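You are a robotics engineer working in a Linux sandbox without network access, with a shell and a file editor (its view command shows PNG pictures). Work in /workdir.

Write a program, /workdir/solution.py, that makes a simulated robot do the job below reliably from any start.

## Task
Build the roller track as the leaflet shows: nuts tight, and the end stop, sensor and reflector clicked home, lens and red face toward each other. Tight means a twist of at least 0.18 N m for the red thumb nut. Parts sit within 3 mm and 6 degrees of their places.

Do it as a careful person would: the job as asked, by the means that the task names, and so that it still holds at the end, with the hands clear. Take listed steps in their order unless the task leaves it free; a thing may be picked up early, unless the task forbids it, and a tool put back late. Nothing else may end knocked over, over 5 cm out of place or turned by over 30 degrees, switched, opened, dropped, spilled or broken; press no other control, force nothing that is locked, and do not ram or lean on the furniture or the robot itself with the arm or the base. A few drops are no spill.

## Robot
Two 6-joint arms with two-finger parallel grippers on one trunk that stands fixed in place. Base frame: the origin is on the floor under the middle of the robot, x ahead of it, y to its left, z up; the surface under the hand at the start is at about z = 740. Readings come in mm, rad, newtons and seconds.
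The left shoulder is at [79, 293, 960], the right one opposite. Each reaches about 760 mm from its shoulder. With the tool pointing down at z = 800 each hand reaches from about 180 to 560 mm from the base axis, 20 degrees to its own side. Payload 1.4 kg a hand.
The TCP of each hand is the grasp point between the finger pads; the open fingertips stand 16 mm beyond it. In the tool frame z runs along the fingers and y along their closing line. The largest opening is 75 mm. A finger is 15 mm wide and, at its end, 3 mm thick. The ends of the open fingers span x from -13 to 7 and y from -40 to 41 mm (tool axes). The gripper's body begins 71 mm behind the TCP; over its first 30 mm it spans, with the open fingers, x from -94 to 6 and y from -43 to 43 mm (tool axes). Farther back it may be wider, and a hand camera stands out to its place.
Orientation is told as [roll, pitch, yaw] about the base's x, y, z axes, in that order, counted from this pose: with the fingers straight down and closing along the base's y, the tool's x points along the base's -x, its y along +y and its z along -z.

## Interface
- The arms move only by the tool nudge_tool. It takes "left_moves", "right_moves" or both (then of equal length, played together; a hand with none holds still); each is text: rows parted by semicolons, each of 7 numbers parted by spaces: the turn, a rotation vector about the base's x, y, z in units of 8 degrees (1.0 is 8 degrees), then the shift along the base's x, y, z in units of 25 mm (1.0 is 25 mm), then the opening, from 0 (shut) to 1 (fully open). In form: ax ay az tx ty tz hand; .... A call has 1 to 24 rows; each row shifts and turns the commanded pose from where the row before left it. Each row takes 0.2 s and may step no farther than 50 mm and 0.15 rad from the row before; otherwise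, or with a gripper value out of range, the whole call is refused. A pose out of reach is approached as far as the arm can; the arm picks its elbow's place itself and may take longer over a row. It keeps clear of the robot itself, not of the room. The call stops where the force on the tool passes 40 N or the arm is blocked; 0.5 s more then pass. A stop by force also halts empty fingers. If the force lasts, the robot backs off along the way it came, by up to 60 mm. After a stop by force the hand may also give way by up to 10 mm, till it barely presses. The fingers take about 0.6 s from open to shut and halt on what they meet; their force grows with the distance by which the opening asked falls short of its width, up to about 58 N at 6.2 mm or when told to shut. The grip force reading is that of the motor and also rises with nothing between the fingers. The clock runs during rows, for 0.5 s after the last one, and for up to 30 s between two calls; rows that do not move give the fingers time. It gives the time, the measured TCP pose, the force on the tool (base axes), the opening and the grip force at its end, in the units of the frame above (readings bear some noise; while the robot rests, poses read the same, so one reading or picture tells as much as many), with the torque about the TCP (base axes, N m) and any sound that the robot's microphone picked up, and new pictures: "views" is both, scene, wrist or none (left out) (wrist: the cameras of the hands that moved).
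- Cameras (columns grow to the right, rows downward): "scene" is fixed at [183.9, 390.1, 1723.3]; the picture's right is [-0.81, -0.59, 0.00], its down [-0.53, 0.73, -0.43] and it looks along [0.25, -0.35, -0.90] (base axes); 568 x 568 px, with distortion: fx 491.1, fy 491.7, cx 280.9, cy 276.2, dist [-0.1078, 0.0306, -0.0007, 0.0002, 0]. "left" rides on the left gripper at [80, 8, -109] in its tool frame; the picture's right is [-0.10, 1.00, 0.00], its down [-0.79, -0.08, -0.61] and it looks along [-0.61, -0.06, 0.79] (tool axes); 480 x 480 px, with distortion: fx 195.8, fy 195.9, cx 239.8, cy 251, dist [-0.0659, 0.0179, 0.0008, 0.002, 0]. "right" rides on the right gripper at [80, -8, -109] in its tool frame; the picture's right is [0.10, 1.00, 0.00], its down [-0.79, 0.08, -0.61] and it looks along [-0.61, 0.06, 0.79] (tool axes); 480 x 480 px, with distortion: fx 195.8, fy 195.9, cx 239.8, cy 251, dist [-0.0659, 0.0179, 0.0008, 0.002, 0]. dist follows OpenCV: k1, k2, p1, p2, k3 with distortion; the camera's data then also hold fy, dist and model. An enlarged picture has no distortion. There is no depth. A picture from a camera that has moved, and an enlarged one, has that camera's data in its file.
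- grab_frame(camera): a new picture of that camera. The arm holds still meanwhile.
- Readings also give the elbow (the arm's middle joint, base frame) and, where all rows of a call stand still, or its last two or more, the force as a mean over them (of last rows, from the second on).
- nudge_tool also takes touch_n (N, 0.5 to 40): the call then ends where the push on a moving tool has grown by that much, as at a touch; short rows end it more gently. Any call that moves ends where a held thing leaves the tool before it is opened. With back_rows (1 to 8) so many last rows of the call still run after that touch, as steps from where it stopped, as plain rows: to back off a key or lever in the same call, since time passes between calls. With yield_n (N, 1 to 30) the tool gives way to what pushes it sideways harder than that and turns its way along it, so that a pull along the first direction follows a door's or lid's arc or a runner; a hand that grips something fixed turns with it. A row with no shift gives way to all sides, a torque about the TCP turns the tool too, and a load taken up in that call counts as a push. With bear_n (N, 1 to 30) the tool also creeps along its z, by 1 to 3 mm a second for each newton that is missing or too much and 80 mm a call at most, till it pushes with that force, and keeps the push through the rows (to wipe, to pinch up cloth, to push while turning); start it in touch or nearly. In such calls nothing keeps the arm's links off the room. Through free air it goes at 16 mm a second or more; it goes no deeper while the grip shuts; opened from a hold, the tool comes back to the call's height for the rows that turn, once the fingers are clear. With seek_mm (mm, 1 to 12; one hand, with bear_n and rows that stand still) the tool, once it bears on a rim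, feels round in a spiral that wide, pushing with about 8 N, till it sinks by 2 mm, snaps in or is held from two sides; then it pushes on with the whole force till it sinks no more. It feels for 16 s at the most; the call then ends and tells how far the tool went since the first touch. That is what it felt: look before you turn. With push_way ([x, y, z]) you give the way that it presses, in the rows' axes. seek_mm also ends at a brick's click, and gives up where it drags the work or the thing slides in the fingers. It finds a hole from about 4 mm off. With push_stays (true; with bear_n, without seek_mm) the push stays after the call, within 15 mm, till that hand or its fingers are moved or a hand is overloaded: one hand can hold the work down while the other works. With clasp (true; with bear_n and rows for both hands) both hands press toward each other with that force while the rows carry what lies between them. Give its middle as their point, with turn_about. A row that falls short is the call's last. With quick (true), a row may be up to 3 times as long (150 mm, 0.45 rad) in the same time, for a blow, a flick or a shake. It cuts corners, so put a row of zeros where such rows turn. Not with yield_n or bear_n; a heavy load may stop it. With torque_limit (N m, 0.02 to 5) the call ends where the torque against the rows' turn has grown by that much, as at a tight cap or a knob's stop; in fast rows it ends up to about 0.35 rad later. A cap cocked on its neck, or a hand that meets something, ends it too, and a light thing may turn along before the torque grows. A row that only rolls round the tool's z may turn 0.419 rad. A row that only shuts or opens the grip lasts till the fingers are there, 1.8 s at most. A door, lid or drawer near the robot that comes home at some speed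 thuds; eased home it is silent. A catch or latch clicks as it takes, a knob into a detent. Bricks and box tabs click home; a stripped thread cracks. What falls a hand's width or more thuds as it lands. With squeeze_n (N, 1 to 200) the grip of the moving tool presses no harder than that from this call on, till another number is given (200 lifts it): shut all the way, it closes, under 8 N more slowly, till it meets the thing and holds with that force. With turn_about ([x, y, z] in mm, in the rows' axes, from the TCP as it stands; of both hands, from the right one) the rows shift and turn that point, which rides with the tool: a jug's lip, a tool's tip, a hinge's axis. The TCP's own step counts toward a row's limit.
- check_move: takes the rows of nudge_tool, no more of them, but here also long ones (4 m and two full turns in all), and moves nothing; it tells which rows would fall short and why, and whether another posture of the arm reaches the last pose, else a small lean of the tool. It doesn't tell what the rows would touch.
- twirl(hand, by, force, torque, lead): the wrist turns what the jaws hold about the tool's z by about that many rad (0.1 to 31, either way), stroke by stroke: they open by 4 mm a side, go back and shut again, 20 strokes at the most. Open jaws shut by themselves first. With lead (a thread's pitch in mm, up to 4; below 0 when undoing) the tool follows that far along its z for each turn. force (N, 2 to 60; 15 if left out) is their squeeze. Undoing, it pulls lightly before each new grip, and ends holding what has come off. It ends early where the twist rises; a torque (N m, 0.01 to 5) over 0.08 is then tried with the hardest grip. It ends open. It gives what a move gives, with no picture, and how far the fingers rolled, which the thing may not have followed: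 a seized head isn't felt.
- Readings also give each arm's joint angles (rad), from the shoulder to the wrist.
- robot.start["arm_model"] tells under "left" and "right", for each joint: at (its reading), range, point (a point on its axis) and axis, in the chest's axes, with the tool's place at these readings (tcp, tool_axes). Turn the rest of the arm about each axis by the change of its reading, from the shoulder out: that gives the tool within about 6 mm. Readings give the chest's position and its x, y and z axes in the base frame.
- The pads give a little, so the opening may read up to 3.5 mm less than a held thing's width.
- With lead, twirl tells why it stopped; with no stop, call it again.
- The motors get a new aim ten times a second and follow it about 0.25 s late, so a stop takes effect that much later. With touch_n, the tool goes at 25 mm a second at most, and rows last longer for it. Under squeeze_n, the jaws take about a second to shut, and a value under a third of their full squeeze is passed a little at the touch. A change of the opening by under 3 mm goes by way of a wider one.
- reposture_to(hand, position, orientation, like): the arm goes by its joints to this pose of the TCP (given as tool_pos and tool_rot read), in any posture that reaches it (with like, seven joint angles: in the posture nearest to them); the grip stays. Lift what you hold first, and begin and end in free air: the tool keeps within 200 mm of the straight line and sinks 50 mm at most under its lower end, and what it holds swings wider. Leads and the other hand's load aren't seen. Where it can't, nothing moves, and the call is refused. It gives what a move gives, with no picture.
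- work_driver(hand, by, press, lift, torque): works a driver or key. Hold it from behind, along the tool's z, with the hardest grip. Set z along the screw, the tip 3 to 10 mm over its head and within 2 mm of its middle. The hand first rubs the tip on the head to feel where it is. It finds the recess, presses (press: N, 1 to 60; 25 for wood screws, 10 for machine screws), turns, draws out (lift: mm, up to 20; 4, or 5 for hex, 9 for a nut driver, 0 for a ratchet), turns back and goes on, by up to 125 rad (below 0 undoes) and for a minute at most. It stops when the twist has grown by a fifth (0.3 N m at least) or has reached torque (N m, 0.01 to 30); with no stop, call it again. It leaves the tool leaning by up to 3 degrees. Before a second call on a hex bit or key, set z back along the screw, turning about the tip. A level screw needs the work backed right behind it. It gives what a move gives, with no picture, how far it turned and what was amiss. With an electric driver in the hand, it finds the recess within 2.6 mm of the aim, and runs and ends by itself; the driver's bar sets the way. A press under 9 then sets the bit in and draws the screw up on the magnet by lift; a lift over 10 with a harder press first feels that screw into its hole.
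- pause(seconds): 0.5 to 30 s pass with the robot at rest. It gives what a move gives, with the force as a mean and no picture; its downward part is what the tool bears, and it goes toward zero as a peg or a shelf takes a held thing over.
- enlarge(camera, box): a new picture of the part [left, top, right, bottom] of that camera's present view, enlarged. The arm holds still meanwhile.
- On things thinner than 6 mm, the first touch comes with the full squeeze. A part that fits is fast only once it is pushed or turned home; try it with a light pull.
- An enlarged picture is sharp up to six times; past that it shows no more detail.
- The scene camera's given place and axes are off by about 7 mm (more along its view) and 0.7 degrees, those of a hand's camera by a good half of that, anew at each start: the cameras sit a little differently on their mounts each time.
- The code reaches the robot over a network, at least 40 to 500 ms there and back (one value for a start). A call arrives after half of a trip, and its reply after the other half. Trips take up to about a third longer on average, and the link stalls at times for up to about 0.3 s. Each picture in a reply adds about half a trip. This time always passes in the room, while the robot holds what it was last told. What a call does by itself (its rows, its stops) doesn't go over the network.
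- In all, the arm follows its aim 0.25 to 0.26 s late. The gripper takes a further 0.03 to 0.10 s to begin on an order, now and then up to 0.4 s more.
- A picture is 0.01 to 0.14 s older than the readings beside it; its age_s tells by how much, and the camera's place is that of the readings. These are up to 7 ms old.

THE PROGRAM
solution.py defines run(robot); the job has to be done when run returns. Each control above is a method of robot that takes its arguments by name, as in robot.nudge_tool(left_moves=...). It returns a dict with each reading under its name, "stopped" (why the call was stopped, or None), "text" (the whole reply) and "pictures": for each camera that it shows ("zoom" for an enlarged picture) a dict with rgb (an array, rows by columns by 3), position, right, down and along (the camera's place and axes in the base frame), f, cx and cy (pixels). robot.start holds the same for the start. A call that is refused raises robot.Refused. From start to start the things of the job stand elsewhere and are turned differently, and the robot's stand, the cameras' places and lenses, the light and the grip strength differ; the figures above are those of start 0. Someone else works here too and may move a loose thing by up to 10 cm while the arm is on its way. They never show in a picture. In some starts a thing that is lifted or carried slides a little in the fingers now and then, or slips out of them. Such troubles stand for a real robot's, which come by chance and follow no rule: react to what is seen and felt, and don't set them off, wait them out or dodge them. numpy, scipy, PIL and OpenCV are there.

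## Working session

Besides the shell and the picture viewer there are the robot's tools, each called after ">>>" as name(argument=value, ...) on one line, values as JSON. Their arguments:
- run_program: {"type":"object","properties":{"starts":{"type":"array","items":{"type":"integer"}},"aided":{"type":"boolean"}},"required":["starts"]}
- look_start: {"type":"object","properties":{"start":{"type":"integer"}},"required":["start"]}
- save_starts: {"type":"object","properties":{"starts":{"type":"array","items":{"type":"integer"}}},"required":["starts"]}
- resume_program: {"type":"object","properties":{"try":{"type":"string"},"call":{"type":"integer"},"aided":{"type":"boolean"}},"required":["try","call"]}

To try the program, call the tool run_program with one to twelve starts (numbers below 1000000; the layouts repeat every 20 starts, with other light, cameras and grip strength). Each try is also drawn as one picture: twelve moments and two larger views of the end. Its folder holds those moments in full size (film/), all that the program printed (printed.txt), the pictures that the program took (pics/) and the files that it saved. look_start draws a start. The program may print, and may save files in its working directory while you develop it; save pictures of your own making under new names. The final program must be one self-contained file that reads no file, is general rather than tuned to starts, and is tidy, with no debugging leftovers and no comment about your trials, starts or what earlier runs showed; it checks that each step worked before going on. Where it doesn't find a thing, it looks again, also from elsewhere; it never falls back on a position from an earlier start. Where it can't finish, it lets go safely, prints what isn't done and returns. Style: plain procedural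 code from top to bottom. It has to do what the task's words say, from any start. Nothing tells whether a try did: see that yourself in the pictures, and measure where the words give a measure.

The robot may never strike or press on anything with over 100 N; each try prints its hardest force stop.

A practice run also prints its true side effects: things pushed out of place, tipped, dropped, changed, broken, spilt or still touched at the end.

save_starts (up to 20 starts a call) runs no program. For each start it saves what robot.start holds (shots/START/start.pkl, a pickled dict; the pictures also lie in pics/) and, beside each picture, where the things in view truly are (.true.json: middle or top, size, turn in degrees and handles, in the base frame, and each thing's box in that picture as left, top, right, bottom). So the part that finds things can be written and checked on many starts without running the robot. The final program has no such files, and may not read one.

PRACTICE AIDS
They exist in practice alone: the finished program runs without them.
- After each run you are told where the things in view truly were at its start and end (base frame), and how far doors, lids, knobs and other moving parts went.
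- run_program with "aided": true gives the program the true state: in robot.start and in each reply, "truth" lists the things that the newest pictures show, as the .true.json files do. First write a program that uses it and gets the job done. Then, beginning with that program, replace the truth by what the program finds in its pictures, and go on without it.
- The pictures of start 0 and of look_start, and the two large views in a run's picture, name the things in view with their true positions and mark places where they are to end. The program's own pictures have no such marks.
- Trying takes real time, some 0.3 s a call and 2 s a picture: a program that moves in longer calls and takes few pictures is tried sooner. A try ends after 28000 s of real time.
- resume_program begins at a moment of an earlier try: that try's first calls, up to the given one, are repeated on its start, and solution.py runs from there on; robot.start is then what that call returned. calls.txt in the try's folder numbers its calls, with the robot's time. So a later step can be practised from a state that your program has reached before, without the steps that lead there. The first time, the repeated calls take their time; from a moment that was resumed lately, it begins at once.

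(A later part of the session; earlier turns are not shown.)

```bash
cd /workdir && python - <<'E'
import glob,re
for f in sorted(glob.glob('runs/03[3-6]_*/log.txt')):
    L=open(f).read().split('\n')
    for i,l in enumerate(L):
        m=re.match(r'\s*(\d+)\s+\S+ held (.+?) \[',l)
        if not m: continue
        name=m[2]; own=L[i-1]
        for j in range(i+1,min(i+8,len(L))):
            if ' fit ' not in L[j] or not L[j].split()[0].isdigit() or int(L[j].split()[0])!=int(m[1])+1: break
            if 'fit '+name+' ' in L[j] and not L[j].endswith('slack 0'):
                nxt=[x for x in L[j+1:j+60] if 'fit '+name+' ' in x][:2]
                print(f[5:17],m[1],name,'OWN',own.split('share')[1],'| LOOK',L[j].split('share')[1],'| NEXT',' ; '.join(x.split('share')[1] for x in nxt).replace('surprise','s').replace('slack','k'))
E
```

```text
035_start60/ 208 steel 5 OWN  0.88 sup 0.76 n 25 surprise 1.1 slack 0 | LOOK  0.54 sup 0.54 n 61 surprise 1.2 slack 4 | NEXT  0.78 sup 0.55 n 23 s 0.6 k 0 ;  0.54 sup 0.42 n 61 s 5.0 k 0
035_start60/ 215 steel 5 OWN  0.88 sup 0.83 n 26 surprise 0.8 slack 0 | LOOK  0.76 sup 0.68 n 55 surprise 0.6 slack 4 | NEXT  0.71 sup 0.32 n 21 s 0.8 k 0 ;  0.65 sup 0.51 n 20 s 1.5 k 0
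035_start60/ 284 steel 3 OWN  0.93 sup 0.89 n 29 surprise 1.6 slack 0 | LOOK  0.60 sup 0.57 n 73 surprise 1.5 slack 10 | NEXT  0.91 sup 0.66 n 33 s 3.1 k 0 ;  0.55 sup 0.47 n 96 s 6.9 k 0
035_start60/ 436 orange 2 OWN  0.90 sup 0.83 n 61 surprise 1.0 slack 4 | LOOK  0.81 sup 0.63 n 222 surprise 4.2 slack 4 | NEXT  0.90 sup 0.72 n 248 s 1.4 k 0
035_start60/ 1074 sensor OWN  1.00 sup 1.00 n 18 surprise 0.3 slack 0 | LOOK  0.88 sup 0.64 n 97 surprise 4.4 slack 4 | NEXT  0.94 sup 0.92 n 17 s 1.1 k 0 ;  0.84 sup 0.50 n 92 s 2.4 k 0
035_start61/ 313 steel 4 OWN  0.97 sup 0.91 n 35 surprise 0.8 slack 0 | LOOK  0.67 sup 0.59 n 83 surprise 2.1 slack 4 | NEXT  0.90 sup 0.76 n 21 s 6.5 k 0 ;  0.38 sup 0.17 n 29 s 2.0 k 0
035_start61/ 831 nut 2 OWN  1.00 sup 0.81 n 18 surprise 0.0 slack 0 | LOOK  0.80 sup 0.62 n 49 surprise 1.2 slack 4 | NEXT  0.95 sup 0.90 n 74 s 2.1 k 0 ;  0.86 sup 0.78 n 29 s 0.1 k 0
035_start62/ 241 steel 4 OWN  0.80 sup 0.53 n 20 surprise 0.3 slack 0 | LOOK  0.74 sup 0.62 n 76 surprise 0.4 slack 4 | NEXT  0.89 sup 0.73 n 19 s 5.4 k 0 ;  0.51 sup 0.48 n 76 s 2.0 k 0
035_start62/ 284 steel 3 OWN  0.88 sup 0.78 n 25 surprise 5.2 slack 0 | LOOK  0.43 sup 0.36 n 42 surprise 1.0 slack 4 | NEXT  0.80 sup 0.74 n 25 s 5.9 k 0 ;  0.38 sup 0.19 n 37 s 2.0 k 0
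035_start62/ 1179 reflector OWN  0.97 sup 0.88 n 40 surprise 4.8 slack 4 | LOOK  0.85 sup 0.65 n 124 surprise 9.7 slack 4 | NEXT  0.94 sup 0.81 n 34 s 9.6 k 4 ;  0.96 sup 0.89 n 112 s 27.6 k 0
035_start63/ 502 strip 1 OWN  0.99 sup 0.84 n 69 surprise 0.5 slack 0 | LOOK  0.98 sup 0.87 n 216 surprise 2.3 slack 4 | NEXT  0.93 sup 0.85 n 69 s 7.8 k 0 ;  0.94 sup 0.86 n 188 s 4.5 k 0
035_start63/ 572 strip 2 OWN  0.97 sup 0.64 n 39 surprise 2.6 slack 0 | LOOK  1.00 sup 0.95 n 202 surprise 6.2 slack 4 | NEXT  0.99 sup 0.88 n 70 s 5.5 k 0 ;  0.99 sup 0.89 n 210 s 2.9 k 0
035_start63/ 1193 reflector OWN  0.76 sup 0.71 n 29 surprise 0.1 slack 0 | LOOK  0.88 sup 0.72 n 132 surprise 5.4 slack 4 | NEXT  0.79 sup 0.74 n 29 s 1.9 k 4 ;  0.92 sup 0.63 n 90 s 23.0 k 0
035_start64/ 227 steel 2 OWN  0.88 sup 0.74 n 17 surprise 0.5 slack 0 | LOOK  0.57 sup 0.60 n 75 surprise 2.0 slack 4 | NEXT  0.86 sup 0.76 n 22 s 1.2 k 0 ;  0.66 sup 0.60 n 58 s 4.5 k 4
035_start64/ 230 steel 2 OWN  0.86 sup 0.76 n 22 surprise 1.2 slack 0 | LOOK  0.66 sup 0.60 n 58 surprise 4.5 slack 4 | NEXT  0.92 sup 0.81 n 24 s 2.9 k 0 ;  0.52 sup 0.21 n 29 s 4.9 k 0
035_start64/ 454 steel 5 OWN  0.96 sup 0.91 n 24 surprise 0.6 slack 0 | LOOK  0.73 sup 0.62 n 75 surprise 0.6 slack 4 | NEXT  0.77 sup 0.61 n 26 s 1.5 k 0 ;  0.55 sup 0.55 n 74 s 7.5 k 0
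035_start64/ 559 steel 5 OWN  0.92 sup 0.78 n 24 surprise 0.9 slack 0 | LOOK  0.67 sup 0.54 n 73 surprise 0.2 slack 10 | NEXT  0.88 sup 0.64 n 25 s 0.6 k 0 ;  0.63 sup 0.49 n 78 s 8.0 k 0
035_start67/ 277 steel 2 OWN  0.63 sup 0.25 n 19 surprise 0.3 slack 0 | LOOK  0.71 sup 0.46 n 35 surprise 7.8 slack 4 | NEXT  0.92 sup 0.82 n 26 s 6.8 k 0 ;  0.51 sup 0.48 n 39 s 4.9 k 0
035_start67/ 289 steel 2 OWN  0.80 sup 0.62 n 35 surprise 4.9 slack 0 | LOOK  0.67 sup 0.62 n 48 surprise 0.5 slack 4 | NEXT  0.59 sup 0.49 n 34 s 3.6 k 0 ;  0.89 sup 0.83 n 37 s 1.1 k 4
035_start67/ 294 steel 2 OWN  0.59 sup 0.49 n 34 surprise 3.6 slack 0 | LOOK  0.89 sup 0.83 n 37 surprise 1.1 slack 4 | NEXT  0.67 sup 0.55 n 18 s 5.5 k 0 ;  0.58 sup 0.45 n 19 s 1.4 k 0
035_start67/ 425 steel 5 OWN  0.68 sup 0.54 n 19 surprise 1.2 slack 0 | LOOK  0.53 sup 0.53 n 75 surprise 1.3 slack 4 | NEXT  0.89 sup 0.81 n 19 s 1.9 k 0 ;  0.48 sup 0.25 n 52 s 1.5 k 0
035_start67/ 469 steel 1 OWN  0.89 sup 0.86 n 37 surprise 2.5 slack 0 | LOOK  0.60 sup 0.52 n 55 surprise 3.3 slack 4 | NEXT  0.83 sup 0.67 n 24 s 1.5 k 0 ;  0.44 sup 0.35 n 39 s 2.1 k 0
035_start67/ 508 orange 2 OWN  0.92 sup 0.84 n 60 surprise 2.1 slack 0 | LOOK  0.93 sup 0.78 n 183 surprise 3.1 slack 4 | NEXT  0.95 sup 0.92 n 61 s 2.7 k 0 ;  0.83 sup 0.56 n 211 s 4.1 k 0
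035_start67/ 1025 strip 2 OWN  0.93 sup 0.84 n 46 surprise 1.0 slack 0 | LOOK  0.95 sup 0.80 n 109 surprise 9.5 slack 4 | NEXT  0.97 sup 0.77 n 118 s 4.5 k 0 ;  0.77 sup 0.72 n 101 s 1.5 k 0
035_start68/ 242 steel 5 OWN  0.83 sup 0.54 n 18 surprise 0.8 slack 0 | LOOK  0.52 sup 0.53 n 66 surprise 2.1 slack 4 | NEXT  0.57 sup 0.45 n 37 s 0.9 k 0 ;  0.66 sup 0.48 n 89 s 7.3 k 0
035_start68/ 283 steel 4 OWN  0.84 sup 0.75 n 38 surprise 0.5 slack 0 | LOOK  0.62 sup 0.43 n 84 surprise 1.4 slack 10 | NEXT  0.92 sup 0.81 n 25 s 1.6 k 0 ;  0.65 sup 0.19 n 52 s 5.2 k 0
035_start68/ 336 steel 3 OWN  1.00 sup 1.00 n 26 surprise 1.0 slack 0 | LOOK  0.69 sup 0.56 n 71 surprise 0.9 slack 4 | NEXT  0.82 sup 0.57 n 28 s 6.3 k 0 ;  0.61 sup 0.55 n 44 s 6.9 k 4
035_start68/ 339 steel 3 OWN  0.82 sup 0.57 n 28 surprise 6.3 slack 0 | LOOK  0.61 sup 0.55 n 44 surprise 6.9 slack 4 | NEXT  0.64 sup 0.40 n 28 s 1.9 k 0 ;  0.41 sup 0.10 n 34 s 0.9 k 0
035_start68/ 374 steel 1 OWN  1.00 sup 1.00 n 28 surprise 0.3 slack 0 | LOOK  0.68 sup 0.54 n 76 surprise 0.2 slack 4 | NEXT  0.95 sup 0.91 n 37 s 6.1 k 0 ;  0.58 sup 0.40 n 67 s 11.7 k 0
035_start70/ 280 steel 3 OWN  0.88 sup 0.76 n 26 surprise 5.3 slack 0 | LOOK  0.57 sup 0.52 n 42 surprise 4.5 slack 4 | NEXT  0.53 sup 0.40 n 45 s 6.5 k 0 ;  1.00 sup 1.00 n 21 s 4.9 k 0
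035_start71/ 225 steel 2 OWN  0.81 sup 0.67 n 26 surprise 2.2 slack 0 | LOOK  0.77 sup 0.70 n 65 surprise 0.2 slack 10 | NEXT  0.71 sup 0.42 n 21 s 2.8 k 0 ;  0.59 sup 0.41 n 37 s 0.1 k 0
035_start71/ 261 steel 1 OWN  0.97 sup 0.92 n 31 surprise 0.2 slack 0 | LOOK  0.66 sup 0.66 n 74 surprise 0.6 slack 4 | NEXT  0.95 sup 0.90 n 39 s 3.7 k 0 ;  0.47 sup 0.50 n 91 s 3.3 k 0
035_start71/ 446 orange 2 OWN  0.93 sup 0.76 n 56 surprise 8.8 slack 4 | LOOK  0.86 sup 0.70 n 112 surprise 0.3 slack 10 | NEXT  0.91 sup 0.77 n 144 s 1.1 k 0
035_start71/ 837 nut 1 OWN  0.87 sup 0.79 n 15 surprise 0.2 slack 0 | LOOK  0.85 sup 0.83 n 33 surprise 0.4 slack 4 | NEXT  0.94 sup 0.78 n 16 s 0.3 k 0 ;  0.67 sup 0.47 n 30 s 0.1 k 0
035_start71/ 1256 sensor OWN  0.67 sup 0.31 n 9 surprise 2.4 slack 0 | LOOK  0.83 sup 0.62 n 111 surprise 15.5 slack 4 | NEXT  0.75 sup 0.52 n 12 s 10.4 k 0 ;  0.81 sup 0.45 n 123 s 9.6 k 4
035_start71/ 1262 sensor OWN  0.75 sup 0.52 n 12 surprise 10.4 slack 0 | LOOK  0.81 sup 0.45 n 123 surprise 9.6 slack 4 | NEXT  0.88 sup 0.44 n 8 s 1.5 k 0 ;  0.78 sup 0.52 n 129 s 18.2 k 4
035_start71/ 1268 sensor OWN  0.88 sup 0.44 n 8 surprise 1.5 slack 0 | LOOK  0.78 sup 0.52 n 129 surprise 18.2 slack 4 | NEXT  0.93 sup 0.63 n 14 s 7.2 k 4 ;  0.72 sup 0.48 n 108 s 8.1 k 0
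035_start71/ 1294 sensor OWN  0.73 sup 0.43 n 11 surprise 1.3 slack 0 | LOOK  0.83 sup 0.58 n 120 surprise 22.5 slack 10 | NEXT  0.82 sup 0.62 n 33 s 18.1 k 0 ;  0.43 sup 0.45 n 42 s 10.0 k 0
035_start75/ 263 steel 4 OWN  0.92 sup 0.83 n 25 surprise 3.0 slack 0 | LOOK  0.54 sup 0.44 n 26 surprise 0.1 slack 4 | NEXT  0.88 sup 0.79 n 26 s 2.0 k 0 ;  0.52 sup 0.19 n 31 s 2.4 k 0
035_start75/ 301 steel 1 OWN  0.85 sup 0.64 n 20 surprise 0.0 slack 0 | LOOK  0.60 sup 0.56 n 70 surprise 0.9 slack 4 | NEXT  0.75 sup 0.49 n 20 s 5.5 k 0 ;  0.46 sup 0.38 n 79 s 4.7 k 0
035_start75/ 469 orange 1 OWN  0.62 sup 0.36 n 87 surprise 0.9 slack 0 | LOOK  0.89 sup 0.81 n 212 surprise 3.2 slack 10 | NEXT  0.74 sup 0.57 n 80 s 0.2 k 4 ;  0.96 sup 0.89 n 123 s 2.1 k 0
035_start78/ 231 steel 4 OWN  0.84 sup 0.68 n 25 surprise 3.4 slack 0 | LOOK  0.44 sup 0.24 n 45 surprise 4.4 slack 4 | NEXT  0.83 sup 0.81 n 24 s 4.1 k 0 ;  0.50 sup 0.07 n 28 s 4.2 k 0
035_start78/ 1131 reflector OWN  0.95 sup 0.94 n 21 surprise 2.8 slack 4 | LOOK  0.75 sup 0.68 n 103 surprise 2.8 slack 4 | NEXT  1.00 sup 1.00 n 22 s 5.7 k 4 ;  0.51 sup 0.51 n 99 s 8.8 k 0
035_start79/ 219 steel 1 OWN  0.66 sup 0.68 n 32 surprise 1.5 slack 0 | LOOK  0.72 sup 0.69 n 64 surprise 1.4 slack 4 | NEXT  0.83 sup 0.69 n 18 s 0.5 k 0 ;  0.51 sup 0.26 n 37 s 0.2 k 0
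035_start79/ 404 orange 2 OWN  0.85 sup 0.63 n 46 surprise 9.4 slack 4 | LOOK  0.83 sup 0.72 n 114 surprise 2.8 slack 4 | NEXT  0.91 sup 0.82 n 146 s 1.0 k 0
036_start100 238 steel 4 OWN  0.91 sup 0.78 n 34 surprise 0.9 slack 0 | LOOK  0.75 sup 0.71 n 71 surprise 1.0 slack 4 | NEXT  0.87 sup 0.77 n 23 s 0.5 k 0 ;  0.62 sup 0.21 n 42 s 3.9 k 0
036_start100 278 steel 3 OWN  0.69 sup 0.48 n 35 surprise 0.5 slack 0 | LOOK  0.69 sup 0.52 n 87 surprise 0.6 slack 4 | NEXT  0.82 sup 0.73 n 22 s 2.0 k 0 ;  0.53 sup 0.40 n 38 s 4.8 k 0
036_start100 311 steel 1 OWN  0.62 sup 0.48 n 32 surprise 0.3 slack 0 | LOOK  0.67 sup 0.57 n 88 surprise 0.3 slack 10 | NEXT  0.78 sup 0.69 n 23 s 1.5 k 0 ;  0.50 sup 0.21 n 42 s 3.3 k 0
036_start100 1054 stop OWN  0.00 sup 0.00 n 0 surprise 0.0 slack 0 | LOOK  0.95 sup 0.85 n 109 surprise 3.0 slack 4 | NEXT  0.00 sup 0.00 n 0 s 0.0 k 0 ;  1.00 sup 1.00 n 146 s 8.2 k 0
036_start101 220 steel 5 OWN  0.83 sup 0.41 n 29 surprise 0.3 slack 0 | LOOK  0.53 sup 0.52 n 78 surprise 2.1 slack 4 | NEXT  0.85 sup 0.50 n 26 s 0.2 k 0 ;  0.55 sup 0.52 n 76 s 0.6 k 4
036_start101 223 steel 5 OWN  0.85 sup 0.50 n 26 surprise 0.2 slack 0 | LOOK  0.55 sup 0.52 n 76 surprise 0.6 slack 4 | NEXT  0.84 sup 0.39 n 32 s 2.5 k 0 ;  0.44 sup 0.39 n 94 s 4.0 k 0
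036_start101 374 steel 2 OWN  0.79 sup 0.76 n 34 surprise 8.7 slack 0 | LOOK  0.59 sup 0.50 n 69 surprise 0.1 slack 10 | NEXT  0.95 sup 0.85 n 20 s 6.7 k 0 ;  0.47 sup 0.09 n 34 s 9.3 k 0
036_start102 303 steel 3 OWN  0.73 sup 0.61 n 37 surprise 0.6 slack 0 | LOOK  0.74 sup 0.67 n 77 surprise 1.5 slack 4 | NEXT  0.80 sup 0.44 n 25 s 1.2 k 0 ;  0.51 sup 0.18 n 35 s 0.5 k 0
036_start102 363 steel 1 OWN  0.97 sup 0.93 n 30 surprise 0.8 slack 0 | LOOK  0.59 sup 0.58 n 91 surprise 1.0 slack 4 | NEXT  0.65 sup 0.52 n 34 s 0.6 k 0 ;  0.60 sup 0.50 n 103 s 5.8 k 0
036_start102 841 nut 1 OWN  1.00 sup 0.86 n 18 surprise 0.0 slack 0 | LOOK  0.80 sup 0.69 n 30 surprise 0.2 slack 4 | NEXT  0.83 sup 0.73 n 18 s 0.1 k 0 ;  0.69 sup 0.54 n 26 s 0.4 k 0
036_start102 1121 reflector OWN  1.00 sup 1.00 n 36 surprise 6.0 slack 4 | LOOK  0.94 sup 0.69 n 66 surprise 10.6 slack 4 | NEXT  0.47 sup 0.33 n 130 s 1.7 k 0 ;  0.82 sup 0.71 n 38 s 1.3 k 0
036_start103 178 rail 2 OWN  0.99 sup 0.84 n 112 surprise 3.1 slack 0 | LOOK  0.76 sup 0.67 n 257 surprise 5.6 slack 4 | NEXT  1.00 sup 0.95 n 83 s 2.8 k 0 ;  0.80 sup 0.69 n 229 s 0.5 k 0
036_start103 419 orange 2 OWN  0.93 sup 0.80 n 57 surprise 8.5 slack 4 | LOOK  0.82 sup 0.67 n 105 surprise 0.1 slack 10 | NEXT  0.87 sup 0.63 n 145 s 0.5 k 0
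036_start103 519 strip 1 OWN  0.96 sup 0.91 n 49 surprise 0.5 slack 0 | LOOK  0.97 sup 0.85 n 180 surprise 2.7 slack 4 | NEXT  0.98 sup 0.92 n 154 s 4.3 k 0 ;  0.99 sup 0.97 n 104 s 1.9 k 0
036_start103 720 nut 2 OWN  0.84 sup 0.82 n 19 surprise 0.1 slack 0 | LOOK  0.75 sup 0.84 n 12 surprise 0.2 slack 4 | NEXT  0.74 sup 0.73 n 19 s 0.5 k 0 ;  0.82 sup 0.84 n 17 s 0.5 k 0
036_start104 120 rail 2 OWN  1.00 sup 0.64 n 102 surprise 0.4 slack 0 | LOOK  0.96 sup 0.92 n 246 surprise 19.8 slack 4 | NEXT  1.00 sup 0.68 n 104 s 17.9 k 4 ;  0.98 sup 0.93 n 238 s 0.6 k 0
036_start104 504 strip 1 OWN  0.93 sup 0.89 n 83 surprise 13.1 slack 0 | LOOK  0.96 sup 0.80 n 195 surprise 3.9 slack 4 | NEXT  0.97 sup 0.73 n 40 s 10.3 k 0 ;  0.96 sup 0.93 n 187 s 32.7 k 0
036_start104 1116 reflector OWN  0.81 sup 0.75 n 26 surprise 0.3 slack 0 | LOOK  0.65 sup 0.51 n 57 surprise 0.3 slack 4 | NEXT  0.85 sup 0.80 n 27 s 0.4 k 0 ;  0.74 sup 0.54 n 43 s 0.3 k 0
036_start105 189 steel 1 OWN  0.84 sup 0.82 n 25 surprise 8.3 slack 0 | LOOK  0.63 sup 0.51 n 46 surprise 4.4 slack 10 | NEXT  0.64 sup 0.44 n 42 s 8.6 k 0
036_start105 241 steel 3 OWN  0.80 sup 0.64 n 35 surprise 2.8 slack 0 | LOOK  0.55 sup 0.54 n 75 surprise 1.9 slack 4 | NEXT  0.91 sup 0.83 n 23 s 5.7 k 0 ;  0.61 sup 0.47 n 66 s 1.8 k 0
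036_start106 234 steel 2 OWN  0.67 sup 0.58 n 30 surprise 4.6 slack 0 | LOOK  0.91 sup 0.85 n 34 surprise 1.1 slack 4 | NEXT  0.57 sup 0.34 n 21 s 5.6 k 0 ;  0.60 sup 0.40 n 20 s 1.3 k 0
036_start106 271 steel 4 OWN  0.61 sup 0.40 n 28 surprise 0.4 slack 0 | LOOK  0.84 sup 0.76 n 74 surprise 0.7 slack 4 | NEXT  0.79 sup 0.47 n 19 s 0.7 k 0 ;  0.46 sup 0.35 n 37 s 4.3 k 0
036_start106 308 steel 3 OWN  0.76 sup 0.29 n 29 surprise 1.5 slack 0 | LOOK  0.75 sup 0.71 n 69 surprise 1.3 slack 4 | NEXT  0.67 sup 0.29 n 21 s 0.2 k 0 ;  0.47 sup 0.45 n 30 s 3.8 k 0
036_start107 259 steel 5 OWN  0.91 sup 0.82 n 11 surprise 0.5 slack 0 | LOOK  0.65 sup 0.57 n 26 surprise 0.9 slack 10 | NEXT  0.89 sup 0.91 n 9 s 1.3 k 0 ;  0.72 sup 0.58 n 46 s 3.7 k 0
036_start107 396 steel 4 OWN  0.88 sup 0.72 n 24 surprise 0.8 slack 0 | LOOK  0.72 sup 0.63 n 78 surprise 0.2 slack 4 | NEXT  0.97 sup 0.92 n 29 s 4.0 k 0 ;  0.51 sup 0.50 n 75 s 4.2 k 0
036_start107 438 steel 2 OWN  0.92 sup 0.80 n 39 surprise 1.4 slack 0 | LOOK  0.71 sup 0.63 n 72 surprise 0.9 slack 4 | NEXT  0.74 sup 0.41 n 19 s 1.5 k 0 ;  0.55 sup 0.29 n 33 s 1.7 k 0
036_start108 263 steel 3 OWN  0.67 sup 0.55 n 27 surprise 5.2 slack 0 | LOOK  0.56 sup 0.51 n 43 surprise 6.8 slack 4 | NEXT  0.60 sup 0.53 n 42 s 12.8 k 0 ;  0.95 sup 0.82 n 20 s 4.4 k 0
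036_start108 323 steel 5 OWN  0.88 sup 0.74 n 26 surprise 0.6 slack 0 | LOOK  0.63 sup 0.59 n 82 surprise 1.1 slack 4 | NEXT  0.92 sup 0.77 n 25 s 7.8 k 0 ;  0.49 sup 0.40 n 67 s 2.7 k 0
036_start108 471 strip 2 OWN  0.98 sup 0.97 n 59 surprise 1.3 slack 0 | LOOK  0.99 sup 0.94 n 208 surprise 1.7 slack 4 | NEXT  1.00 sup 1.00 n 50 s 8.4 k 0 ;  0.97 sup 0.96 n 180 s 5.5 k 0
036_start108 531 strip 1 OWN  1.00 sup 0.72 n 45 surprise 0.6 slack 0 | LOOK  0.98 sup 0.86 n 222 surprise 7.4 slack 4 | NEXT  0.98 sup 0.93 n 41 s 1.9 k 0 ;  0.99 sup 0.92 n 206 s 3.5 k 4
036_start108 534 strip 1 OWN  0.98 sup 0.93 n 41 surprise 1.9 slack 0 | LOOK  0.99 sup 0.92 n 206 surprise 3.5 slack 4 | NEXT  1.00 sup 0.78 n 221 s 2.5 k 0 ;  1.00 sup 1.00 n 29 s 5.2 k 0
036_start108 771 nut 1 OWN  0.94 sup 0.68 n 17 surprise 0.2 slack 0 | LOOK  0.90 sup 0.76 n 20 surprise 0.1 slack 10 | NEXT  0.88 sup 0.74 n 16 s 0.8 k 0 ;  0.90 sup 0.86 n 21 s 0.1 k 0
036_start108 1048 reflector OWN  1.00 sup 1.00 n 33 surprise 0.9 slack 0 | LOOK  0.73 sup 0.41 n 129 surprise 9.1 slack 4 | NEXT  0.79 sup 0.75 n 28 s 1.5 k 0 ;  0.79 sup 0.52 n 138 s 2.9 k 0
036_start108 1060 reflector OWN  1.00 sup 1.00 n 33 surprise 0.5 slack 0 | LOOK  0.73 sup 0.52 n 89 surprise 6.6 slack 4 | NEXT  1.00 sup 1.00 n 34 s 6.9 k 4 ;  0.83 sup 0.58 n 127 s 5.9 k 4
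036_start108 1064 reflector OWN  1.00 sup 1.00 n 34 surprise 6.9 slack 4 | LOOK  0.83 sup 0.58 n 127 surprise 5.9 slack 4 | NEXT  1.00 sup 1.00 n 31 s 6.3 k 4 ;  0.55 sup 0.39 n 71 s 21.9 k 0
036_start108 1073 reflector OWN  1.00 sup 1.00 n 34 surprise 0.5 slack 0 | LOOK  0.97 sup 0.72 n 105 surprise 13.4 slack 4 | NEXT  0.87 sup 0.79 n 30 s 16.5 k 0 ;  0.81 sup 0.71 n 81 s 1.9 k 10
036_start108 1078 reflector OWN  0.87 sup 0.79 n 30 surprise 16.5 slack 0 | LOOK  0.81 sup 0.71 n 81 surprise 1.9 slack 10 | NEXT  0.90 sup 0.83 n 29 s 1.8 k 0 ;  0.62 sup 0.40 n 86 s 1.1 k 0
036_start109 221 steel 5 OWN  0.71 sup 0.24 n 35 surprise 1.5 slack 0 | LOOK  0.76 sup 0.67 n 79 surprise 0.6 slack 4 | NEXT  0.62 sup 0.34 n 24 s 1.4 k 0 ;  0.49 sup 0.19 n 37 s 3.0 k 0
036_start109 248 steel 4 OWN  0.93 sup 0.83 n 28 surprise 0.1 slack 0 | LOOK  0.65 sup 0.56 n 77 surprise 0.6 slack 4 | NEXT  0.97 sup 0.92 n 32 s 5.0 k 0 ;  0.58 sup 0.54 n 78 s 1.1 k 0
036_start109 257 steel 4 OWN  0.92 sup 0.80 n 24 surprise 3.4 slack 0 | LOOK  0.53 sup 0.45 n 38 surprise 3.0 slack 10 | NEXT  0.63 sup 0.57 n 30 s 8.4 k 0
036_start109 286 steel 3 OWN  0.91 sup 0.87 n 22 surprise 3.3 slack 0 | LOOK  0.60 sup 0.45 n 68 surprise 0.2 slack 10 | NEXT  0.78 sup 0.71 n 23 s 2.4 k 0 ;  0.42 sup 0.10 n 33 s 1.4 k 0
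036_start109 444 strip 1 OWN  1.00 sup 0.98 n 83 surprise 4.7 slack 0 | LOOK  1.00 sup 1.00 n 208 surprise 6.7 slack 4 | NEXT  1.00 sup 0.82 n 84 s 12.8 k 0 ;  1.00 sup 0.93 n 201 s 7.5 k 0
036_start109 828 nut 2 OWN  1.00 sup 1.00 n 19 surprise 0.1 slack 0 | LOOK  0.76 sup 0.64 n 54 surprise 2.3 slack 4 | NEXT  0.95 sup 0.93 n 75 s 0.9 k 0 ;  0.88 sup 0.82 n 41 s 0.6 k 0
036_start110 330 steel 1 OWN  0.45 sup 0.19 n 33 surprise 0.2 slack 0 | LOOK  0.65 sup 0.54 n 71 surprise 0.3 slack 10 | NEXT  0.94 sup 0.82 n 18 s 8.1 k 0 ;  0.29 sup 0.27 n 31 s 0.3 k 0
036_start110 1122 nut 4 OWN  0.94 sup 0.87 n 18 surprise 0.0 slack 0 | LOOK  0.72 sup 0.54 n 46 surprise 2.1 slack 4 | NEXT  0.91 sup 0.90 n 76 s 1.1 k 0 ;  0.98 sup 0.94 n 42 s 0.0 k 0
036_start110 1279 reflector OWN  0.87 sup 0.73 n 38 surprise 1.1 slack 0 | LOOK  0.85 sup 0.63 n 119 surprise 3.3 slack 4 | NEXT  0.86 sup 0.75 n 37 s 1.8 k 4 ;  0.81 sup 0.60 n 125 s 14.8 k 0
036_start110 1293 reflector OWN  1.00 sup 1.00 n 26 surprise 6.8 slack 4 | LOOK  0.88 sup 0.77 n 97 surprise 5.0 slack 4 | NEXT  0.80 sup 0.75 n 25 s 1.9 k 4 ;  0.87 sup 0.66 n 94 s 11.4 k 0
036_start111 297 steel 5 OWN  0.67 sup 0.24 n 30 surprise 0.1 slack 0 | LOOK  0.28 sup 0.20 n 65 surprise 2.0 slack 4 | NEXT  0.76 sup 0.33 n 29 s 1.0 k 0 ;  0.19 sup 0.12 n 68 s 4.8 k 0
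036_start111 306 steel 5 OWN  0.80 sup 0.60 n 20 surprise 3.5 slack 0 | LOOK  0.27 sup 0.19 n 89 surprise 4.2 slack 4 | NEXT  0.77 sup 0.60 n 22 s 2.7 k 0 ;  0.31 sup 0.23 n 81 s 1.0 k 10
036_start111 309 steel 5 OWN  0.77 sup 0.60 n 22 surprise 2.7 slack 0 | LOOK  0.31 sup 0.23 n 81 surprise 1.0 slack 10 | NEXT  0.19 sup 0.19 n 37 s 0.8 k 0 ;  0.38 sup 0.38 n 21 s 5.0 k 0
036_start111 380 steel 5 OWN  0.84 sup 0.50 n 31 surprise 0.7 slack 0 | LOOK  0.54 sup 0.51 n 95 surprise 2.6 slack 10 | NEXT  0.38 sup 0.10 n 24 s 0.4 k 0 ;  0.50 sup 0.28 n 38 s 2.6 k 0
036_start111 410 steel 4 OWN  1.00 sup 1.00 n 29 surprise 0.6 slack 0 | LOOK  0.79 sup 0.71 n 76 surprise 0.6 slack 4 | NEXT  0.89 sup 0.81 n 35 s 6.8 k 0 ;  0.68 sup 0.58 n 69 s 14.0 k 0
036_start111 1145 stop OWN  0.00 sup 0.00 n 0 surprise 0.0 slack 0 | LOOK  0.98 sup 0.96 n 42 surprise 2.5 slack 4 | NEXT  0.00 sup 0.00 n 0 s 0.0 k 0 ;  0.92 sup 0.86 n 48 s 2.5 k 0
036_start111 1173 sensor OWN  1.00 sup 1.00 n 10 surprise 0.2 slack 0 | LOOK  0.86 sup 0.65 n 127 surprise 12.2 slack 10 | NEXT  1.00 sup 1.00 n 9 s 8.6 k 0 ;  0.72 sup 0.46 n 158 s 5.4 k 0
036_start111 1190 sensor OWN  1.00 sup 0.92 n 9 surprise 0.3 slack 0 | LOOK  0.74 sup 0.68 n 121 surprise 13.2 slack 10 | NEXT  0.80 sup 0.62 n 10 s 1.1 k 0 ;  0.78 sup 0.57 n 9 s 0.1 k 0
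036_start111 1211 sensor OWN  1.00 sup 0.85 n 11 surprise 4.5 slack 10 | LOOK  0.88 sup 0.66 n 115 surprise 8.2 slack 4 | NEXT  0.00 sup 0.00 n 0 s 0.0 k 0 ;  0.77 sup 0.44 n 124 s 0.8 k 0
036_start111 1239 sensor OWN  1.00 sup 1.00 n 11 surprise 4.2 slack 4 | LOOK  0.88 sup 0.67 n 81 surprise 5.0 slack 10 | NEXT  0.89 sup 0.67 n 9 s 0.6 k 0 ;  0.71 sup 0.58 n 112 s 8.4 k 0
036_start111 1298 sensor OWN  1.00 sup 0.77 n 9 surprise 0.1 slack 0 | LOOK  0.79 sup 0.62 n 102 surprise 5.7 slack 10 | NEXT  0.00 sup 0.00 n 0 s 0.0 k 0 ;  0.68 sup 0.47 n 116 s 2.4 k 0
036_start111 1437 reflector OWN  0.85 sup 0.77 n 27 surprise 2.6 slack 0 | LOOK  0.90 sup 0.53 n 69 surprise 5.7 slack 4 | NEXT  1.00 sup 1.00 n 27 s 7.3 k 4 ;  0.92 sup 0.63 n 91 s 24.3 k 0
036_start111 1449 reflector OWN  0.87 sup 0.69 n 39 surprise 0.3 slack 0 | LOOK  0.90 sup 0.65 n 124 surprise 5.8 slack 4 | NEXT  1.00 sup 1.00 n 34 s 3.3 k 4 ;  0.88 sup 0.67 n 112 s 7.1 k 4
036_start111 1452 reflector OWN  1.00 sup 1.00 n 34 surprise 3.3 slack 4 | LOOK  0.88 sup 0.67 n 112 surprise 7.1 slack 4 | NEXT  0.96 sup 0.91 n 24 s 5.7 k 4 ;  0.82 sup 0.65 n 88 s 7.7 k 4
036_start111 1455 reflector OWN  0.96 sup 0.91 n 24 surprise 5.7 slack 4 | LOOK  0.82 sup 0.65 n 88 surprise 7.7 slack 4 | NEXT  1.00 sup 1.00 n 23 s 7.2 k 4 ;  0.89 sup 0.65 n 79 s 8.2 k 4
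036_start111 1458 reflector OWN  1.00 sup 1.00 n 23 surprise 7.2 slack 4 | LOOK  0.89 sup 0.65 n 79 surprise 8.2 slack 4 | NEXT  0.57 sup 0.52 n 183 s 4.4 k 0 ;  0.85 sup 0.78 n 26 s 0.3 k 0
```

```bash
cd /workdir && awk '$1>=1425 && $1<=1463' runs/036_start111/log.txt | grep -e 'fit reflector' -e 'held reflector' -e ' line ' -e pressed -e home -e FITTED -e take| cut -c1-130; grep -n "def reflector_model" -A16 src/c_models.py; grep -n "def sensor_model" -A14 src/c_models.py;  grep -n "def add_post\|def post_model" -A14 src/c_models.py
```

```text
1426 2938.4   fit reflector ov639 share 0.89 sup 0.81 n 38 surprise 5.6 slack 10
1426 2938.4 held reflector [34.62 -1.03 56.05] [179.8  22.9  -0.2]
1430 2946.4   fit reflector ov641 share 0.87 sup 0.73 n 47 surprise 1.1 slack 0
1430 2946.4 held reflector [35.31 -1.19 54.33] [179.9  22.4  -0.3]
1437 2960.3   fit reflector ov643 share 0.85 sup 0.77 n 27 surprise 2.6 slack 0
1437 2960.3 held reflector [34.99 -1.05 55.83] [-180.    23.5   -0.2]
1438 2960.3   fit reflector ov644 share 0.90 sup 0.53 n 69 surprise 5.7 slack 4
1438 2960.3 line reflector 16.5 [[-0.38, 8.15, -2.07]]
1443 2969.7   fit reflector ov645 share 1.00 sup 1.00 n 27 surprise 7.3 slack 4
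1443 2969.7 held reflector [30.33 -0.55 61.23] [-179.8   23.5   -0.2]
1444 2969.7   fit reflector ov646 share 0.92 sup 0.63 n 91 surprise 24.3 slack 0
1444 2969.7 line reflector 16.5 [[-0.5, 0.3, -5.99]]
1449 2977.1   fit reflector ov647 share 0.87 sup 0.69 n 39 surprise 0.3 slack 0
1449 2977.1 held reflector [32.63 -0.33 64.71] [179.8  30.2  -1.2]
1450 2977.1   fit reflector ov648 share 0.90 sup 0.65 n 124 surprise 5.8 slack 4
1450 2977.1 line reflector 16.5 [[0.88, -0.73, 6.35]]
1452 2980.5   fit reflector ov649 share 1.00 sup 1.00 n 34 surprise 3.3 slack 4
1452 2980.5 held reflector [29.87 -0.29 63.88] [-180.    25.2   -0.9]
1453 2980.5   fit reflector ov650 share 0.88 sup 0.67 n 112 surprise 7.1 slack 4
1453 2980.5 line reflector 16.5 [[0.06, 0.38, -4.65]]
1455 2984.2   fit reflector ov651 share 0.96 sup 0.91 n 24 surprise 5.7 slack 4
1455 2984.2 held reflector [27.66 -0.29 62.72] [-179.4   21.7    0.2]
1456 2984.2   fit reflector ov652 share 0.82 sup 0.65 n 88 surprise 7.7 slack 4
1456 2984.2 pressed reflector [[0.0, 2.92, 2.13]] 0
1458 2987.7   fit reflector ov653 share 1.00 sup 1.00 n 23 surprise 7.2 slack 4
1458 2987.7 held reflector [26.31 -0.18 62.15] [-179.3   19.9    0.4]
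1459 2987.7   fit reflector ov654 share 0.89 sup 0.65 n 79 surprise 8.2 slack 4
1459 2987.7 home reflector 6 [[-0.31, 3.76, 2.97]] [-1.1, -1.6, 7.1] True
1463 2995.0   fit reflector ov655 share 0.57 sup 0.52 n 183 surprise 4.4 slack 0
150:def reflector_model():
151-    """The red face looks along +x."""
152-    model = new_model()
153-    add_box(model, both(5.5), both(5.5), (0, NECK), BLACK)
154-    add_box(model, (-4.7, 5.3), both(11.4), (NECK, 80), BLACK)
155-    add_box(model, (5.3, 6), both(10.4), (52, 79.3), RED)
156-    return model
157-
158-
159-def cradle_model():
160-    model = new_model()
161-    add_box(model, both(128), both(62), (0, 4), WOOD, edges=None)
162-    cuts = np.r_[-128, np.add.outer(CRADLE_NOTCHES, both(3.6)).ravel(), 128]
163-    for ys in ((-62, -56), (56, 62)):
164-        add_box(model, both(128), ys, (4, 17.5), WOOD, edges=None)
165-        for xs in zip(cuts[::2], cuts[1::2]):
166-            add_box(model, xs, ys, (17.5, 23.3), WOOD, edges='top')
140:def sensor_model():
141-    """The lens looks along +x, and so points the black triangle on top."""
142-    model = new_model()
143-    add_box(model, both(5.5), both(5.5), (0, NECK), BLACK)
144-    add_box(model, both(11.2), both(9.5), (NECK, 77.5), YELLOW)
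145-    add_tube(model, (11.2, 0, 64), (14.2, 0, 64), 5.5, MARK, rings=(1,), sides=False)
146-    add_hull(model, [(x, y, z) for x, y in ((8, 0), (-6.5, -6.2), (-6.5, 6.2)) for z in (77, 77.6)], BLACK)
147-    return model
148-
149-
150-def reflector_model():
151-    """The red face looks along +x."""
152-    model = new_model()
153-    add_box(model, both(5.5), both(5.5), (0, NECK), BLACK)
154-    add_box(model, (-4.7, 5.3), both(11.4), (NECK, 80), BLACK)
```

```bash
cd /workdir && S=330 C=4 python dev/pic.py 036_start111 tmp/m.png ov639 ov643 ov644 ov645 ov646 ov647 ov648 ov649 ov650 ov653 ov654 ov655; cat src/d_vision.py | sed -n '130,266p'
```

```text
    for a, b, radius in model['tubes']:
        axis, length = unit(b - a), np.linalg.norm(b - a)
        out = eye - a - ((eye - a) @ axis) * axis
        lean = radius / max(np.linalg.norm(out), radius)
        along = np.arange(0.7, length - 0.5)[:, None]
        for sign in (1, -1):
            points.append(a + along * axis + radius * (lean * unit(out) + sign * np.sqrt(1 - lean ** 2) * np.cross(axis, unit(out))))
            tangents.append(np.tile(axis, (len(along), 1)))
    points, tangents = np.vstack(points), np.vstack(tangents)
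    seen = apply(T, points)
    pixels = project(view, seen)
    step = project(view, apply(T, points + 0.1 * tangents)) - pixels
    length = np.where((seen[:, 2] > 10) & inside(view, pixels, 5), 10 * np.linalg.norm(step, axis=1), 0)
    keep = np.nonzero(np.diff(np.floor(np.cumsum(np.minimum(length, spacing)) / spacing), prepend=0) > 0)[0]
    points, tangents, seen, pixels = points[keep], tangents[keep], seen[keep], pixels[keep]
    across = unit(step[keep])[:, ::-1] * [-1, 1]
    probes = pixels + np.array([-2.5, -0.3, 0.3, 2.5])[:, None, None] * across
    depth, colour, normal, owner = cast_rays(rays(view, probes).reshape(-1, 3), [(model, T)] + others)
    depth, colour, owner = (a.reshape(4, -1) for a in (depth, colour, owner))
    normal = normal.reshape(4, -1, 3)
    distance = np.linalg.norm(seen, axis=1)
    slack = 1.5 + 4 * distance / view['f'][0]
    clear = (depth[1:3].min(0) > distance - slack) & (depth[1:3].max(0) > distance - 0.5 * slack) & (owner[1:3] == 0).any(0)
    clear &= (colour[0] == colour[1]) & (colour[2] == colour[3]) & (colour != HAND).all(0)
    flat = ((normal[0] * normal[1]).sum(1) > 0.5) & ((normal[2] * normal[3]).sum(1) > 0.5)
    crease = flat & (((normal[1] * normal[2]).sum(1) < 0.8) | (np.abs(depth[1] - depth[2]) > 2 * slack))
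    good = clear & ((colour[1] != colour[2]) | (crease & (colour[1] != GREEN) & (colour[1] != BLACK)))
    colour = np.where(np.isin(colour[1:3], (MARK, NOTHING)).any(0), MARK, colour[1:3])
    outside = (owner[1] == 0).astype(float) - (owner[2] == 0)
    return points[good], tangents[good], colour[0][good], colour[1][good], outside[good]


def colour_steps(view, places, before, after):
    """How much each place has of the colour before an edge rather than the colour after it."""
    value = np.zeros(places.shape[:2], np.float32)
    for colours, sign in ((before, 1), (after, -1)):
        for colour in np.unique(colours):
            rows = colours == colour
            value[rows] += sign * lookup(view['maps'][colour], places[rows])
    return value


def find_edges(view, pixels, across, before, after, reach):
    """For each sample the offset (pixels) to the matching edge of the picture, and a weight."""
    span = int(reach) + 5
    offsets = np.arange(-span, span + 0.1, 0.5)
    places = pixels[:, None] + offsets[None, :, None] * across[:, None]
    sideways = 1.2 * across[:, None, ::-1] * [1, -1]
    profile = sum(lookup(view['rgb'], places + k * sideways) for k in (-1, 0, 1)) / 3
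    value = colour_steps(view, places, before, after)
    step = sum(np.roll(value, k, 1) - np.roll(value, -k, 1) for k in (2, 4, 6)) / 3
    contrast = np.linalg.norm(np.roll(profile, -3, 1) - np.roll(profile, 3, 1), axis=2)
    same = before == after
    step = np.minimum(step, 1.2) * ramp(contrast, 3, 15) + 0.15 * ramp(contrast, 0, 150) * (step > 0.3)
    step[same] = 0.6 * contrast[same] / (contrast[same] + 12) if reach <= 3 else 0
    step = np.where(np.abs(offsets) <= reach, step * (1 - 0.35 * (offsets / reach) ** 2), 0)
    best, rows = step.argmax(1), np.arange(len(pixels))
    strength = step[rows, best]
    for _ in range(2):
        window = np.clip(best[:, None] + np.arange(-5, 6), 0, len(offsets) - 1)
        local = profile[rows[:, None], window] ** 2.6    # blur is even in linear light
        slope = (np.diff(local, axis=1) * unit(local[:, -1] - local[:, 0])[:, None]).sum(2)
        slope = np.maximum(slope - 0.3 * slope.max(1, keepdims=True), 0) + 1e-6
        found = offsets[best] + (slope * np.arange(-2.25, 2.3, 0.5)).sum(1) / slope.sum(1)
        best = np.clip(np.round((found + span) * 2).astype(int), 0, len(offsets) - 1)
    return found, ramp(strength, 0.2, 0.6) * np.where(same, 0.5, 1) * inside(view, pixels + found[:, None] * across)


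def edge_rows(view, T, points, tangents):
    """Pixels and normals of edge samples, and how a nudge of the body moves each along its normal."""
    seen = apply(T, points)
    pixels = project(view, seen)
    slopes = np.stack([project(view, seen + 0.01 * axis) - pixels for axis in np.eye(3)], -1) / 0.01
    across = unit(np.einsum('nij,nj->ni', slopes, tangents @ T[:3, :3].T))[:, ::-1] * [-1, 1]
    linear = np.einsum('ni,nij->nj', across, slopes)
    return pixels, across, np.hstack([linear, np.cross(seen - T[:3, 3], linear)])


def best_slide(view, pixels, across, before, after, reach):
    """The shift in the picture that best lays the model's outline on the colours."""
    rows = np.nonzero(before != after)[0]
    rows = rows[::max(1, len(rows) // 150)]
    stride = max(1.5, reach / 16)
    grid = np.mgrid[-16:17, -16:17].reshape(2, -1).T * stride
    grid = grid[np.linalg.norm(grid, axis=1) <= reach]
    score = 0
    for sign in (-1, 1):
        places = (pixels[rows] + sign * (1.5 + stride) * across[rows])[:, None] + grid
        score = score - sign * (colour_steps(view, places, before[rows], after[rows]) * inside(view, places, 0)).mean(0)
    return grid[np.argmax(score * (1 - 0.3 * (grid ** 2).sum(1) / reach ** 2))]


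def fit_model(view, model, guess, spread, others):
    """Fits a model's pose in the camera's frame, from a guess with the covariance spread.

    Gives the pose, the information that the picture alone holds about it, the middle and the number of the
    samples on the outline, the share of them that was found, that share for the worst way of moving,
    and which samples of holes and marks were found."""
    T, prior = guess, np.linalg.inv(spread)
    spacing = np.clip(len(model['points']) * view['f'][0] / np.linalg.norm(T[:3, 3]) / 150, 2.5, 4)
    failed = {'pose': guess, 'information': np.zeros((6, 6)), 'middle': guess[:3, 3], 'count': 0, 'share': 0.0, 'support': 0.0, 'marks': []}
    points, tangents, before, after, outside = edge_samples(view, model, T, others, spacing)
    if (before != after).sum() < 8:
        return failed
    pixels, across, J = edge_rows(view, T, points, tangents)
    doubt = 2.5 * np.sqrt(np.mean(np.einsum('ni,ij,nj->n', J, spread, J)))
    if doubt > 5:
        slide = best_slide(view, pixels, across, before, after, min(1.3 * doubt, 130))
        weight = 20 / len(J) / max(1.5, doubt / 12) ** 2
        T = nudged(T, np.linalg.solve(weight * J.T @ J + prior, weight * J.T @ (across @ slide)))
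    for reach in [r for r in (24, 16, 11, 8) if r < 0.6 * doubt] + [6, 4, 3, 2.5, 2]:
        if reach not in (4, 2.5):
            points, tangents, before, after, outside = edge_samples(view, model, T, others, spacing)
        if (before != after).sum() < 8:
            return failed
        pixels, across, J = edge_rows(view, T, points, tangents)
        found, weight = find_edges(view, pixels, across, before, after, reach)
        noise = max(0.35, reach / 6)
        base = weight * min(spacing / 8, 60 / max(weight.sum(), 1)) / noise ** 2
        miss = found
        for width in (3, 2, 1.5, 1, 1):
            w = base / (1 + (miss / (1.5 * noise * width)) ** 2) ** 2
            swell = w * outside / (w @ outside ** 2 + 1 / SWELL ** 2)
            weighed = J * w[:, None] - np.outer(swell, (w * outside) @ J)
            H = weighed.T @ J
            d = np.linalg.solve(H + prior, weighed.T @ found + prior @ gap(guess, T))
            miss = found - J @ d - outside * (swell @ (found - J @ d))
        T = nudged(T, d)
    outline = before != after
    matched = (weight > 0.3) & (np.abs(miss) < 1.2)
    told = outline | (before == MARK)
    floor = 3 * np.diag(np.repeat((J ** 2).mean(0).reshape(2, 3).sum(1), 3))
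    support = eigh(J[told & matched].T @ J[told & matched] + floor, J[told].T @ J[told] + floor, eigvals_only=True)[0]
    return {'pose': T, 'information': H, 'middle': apply(T, points).mean(0), 'count': int(outline.sum()),
            'share': matched[outline].mean(), 'support': support, 'marks': matched[before == MARK]}
```

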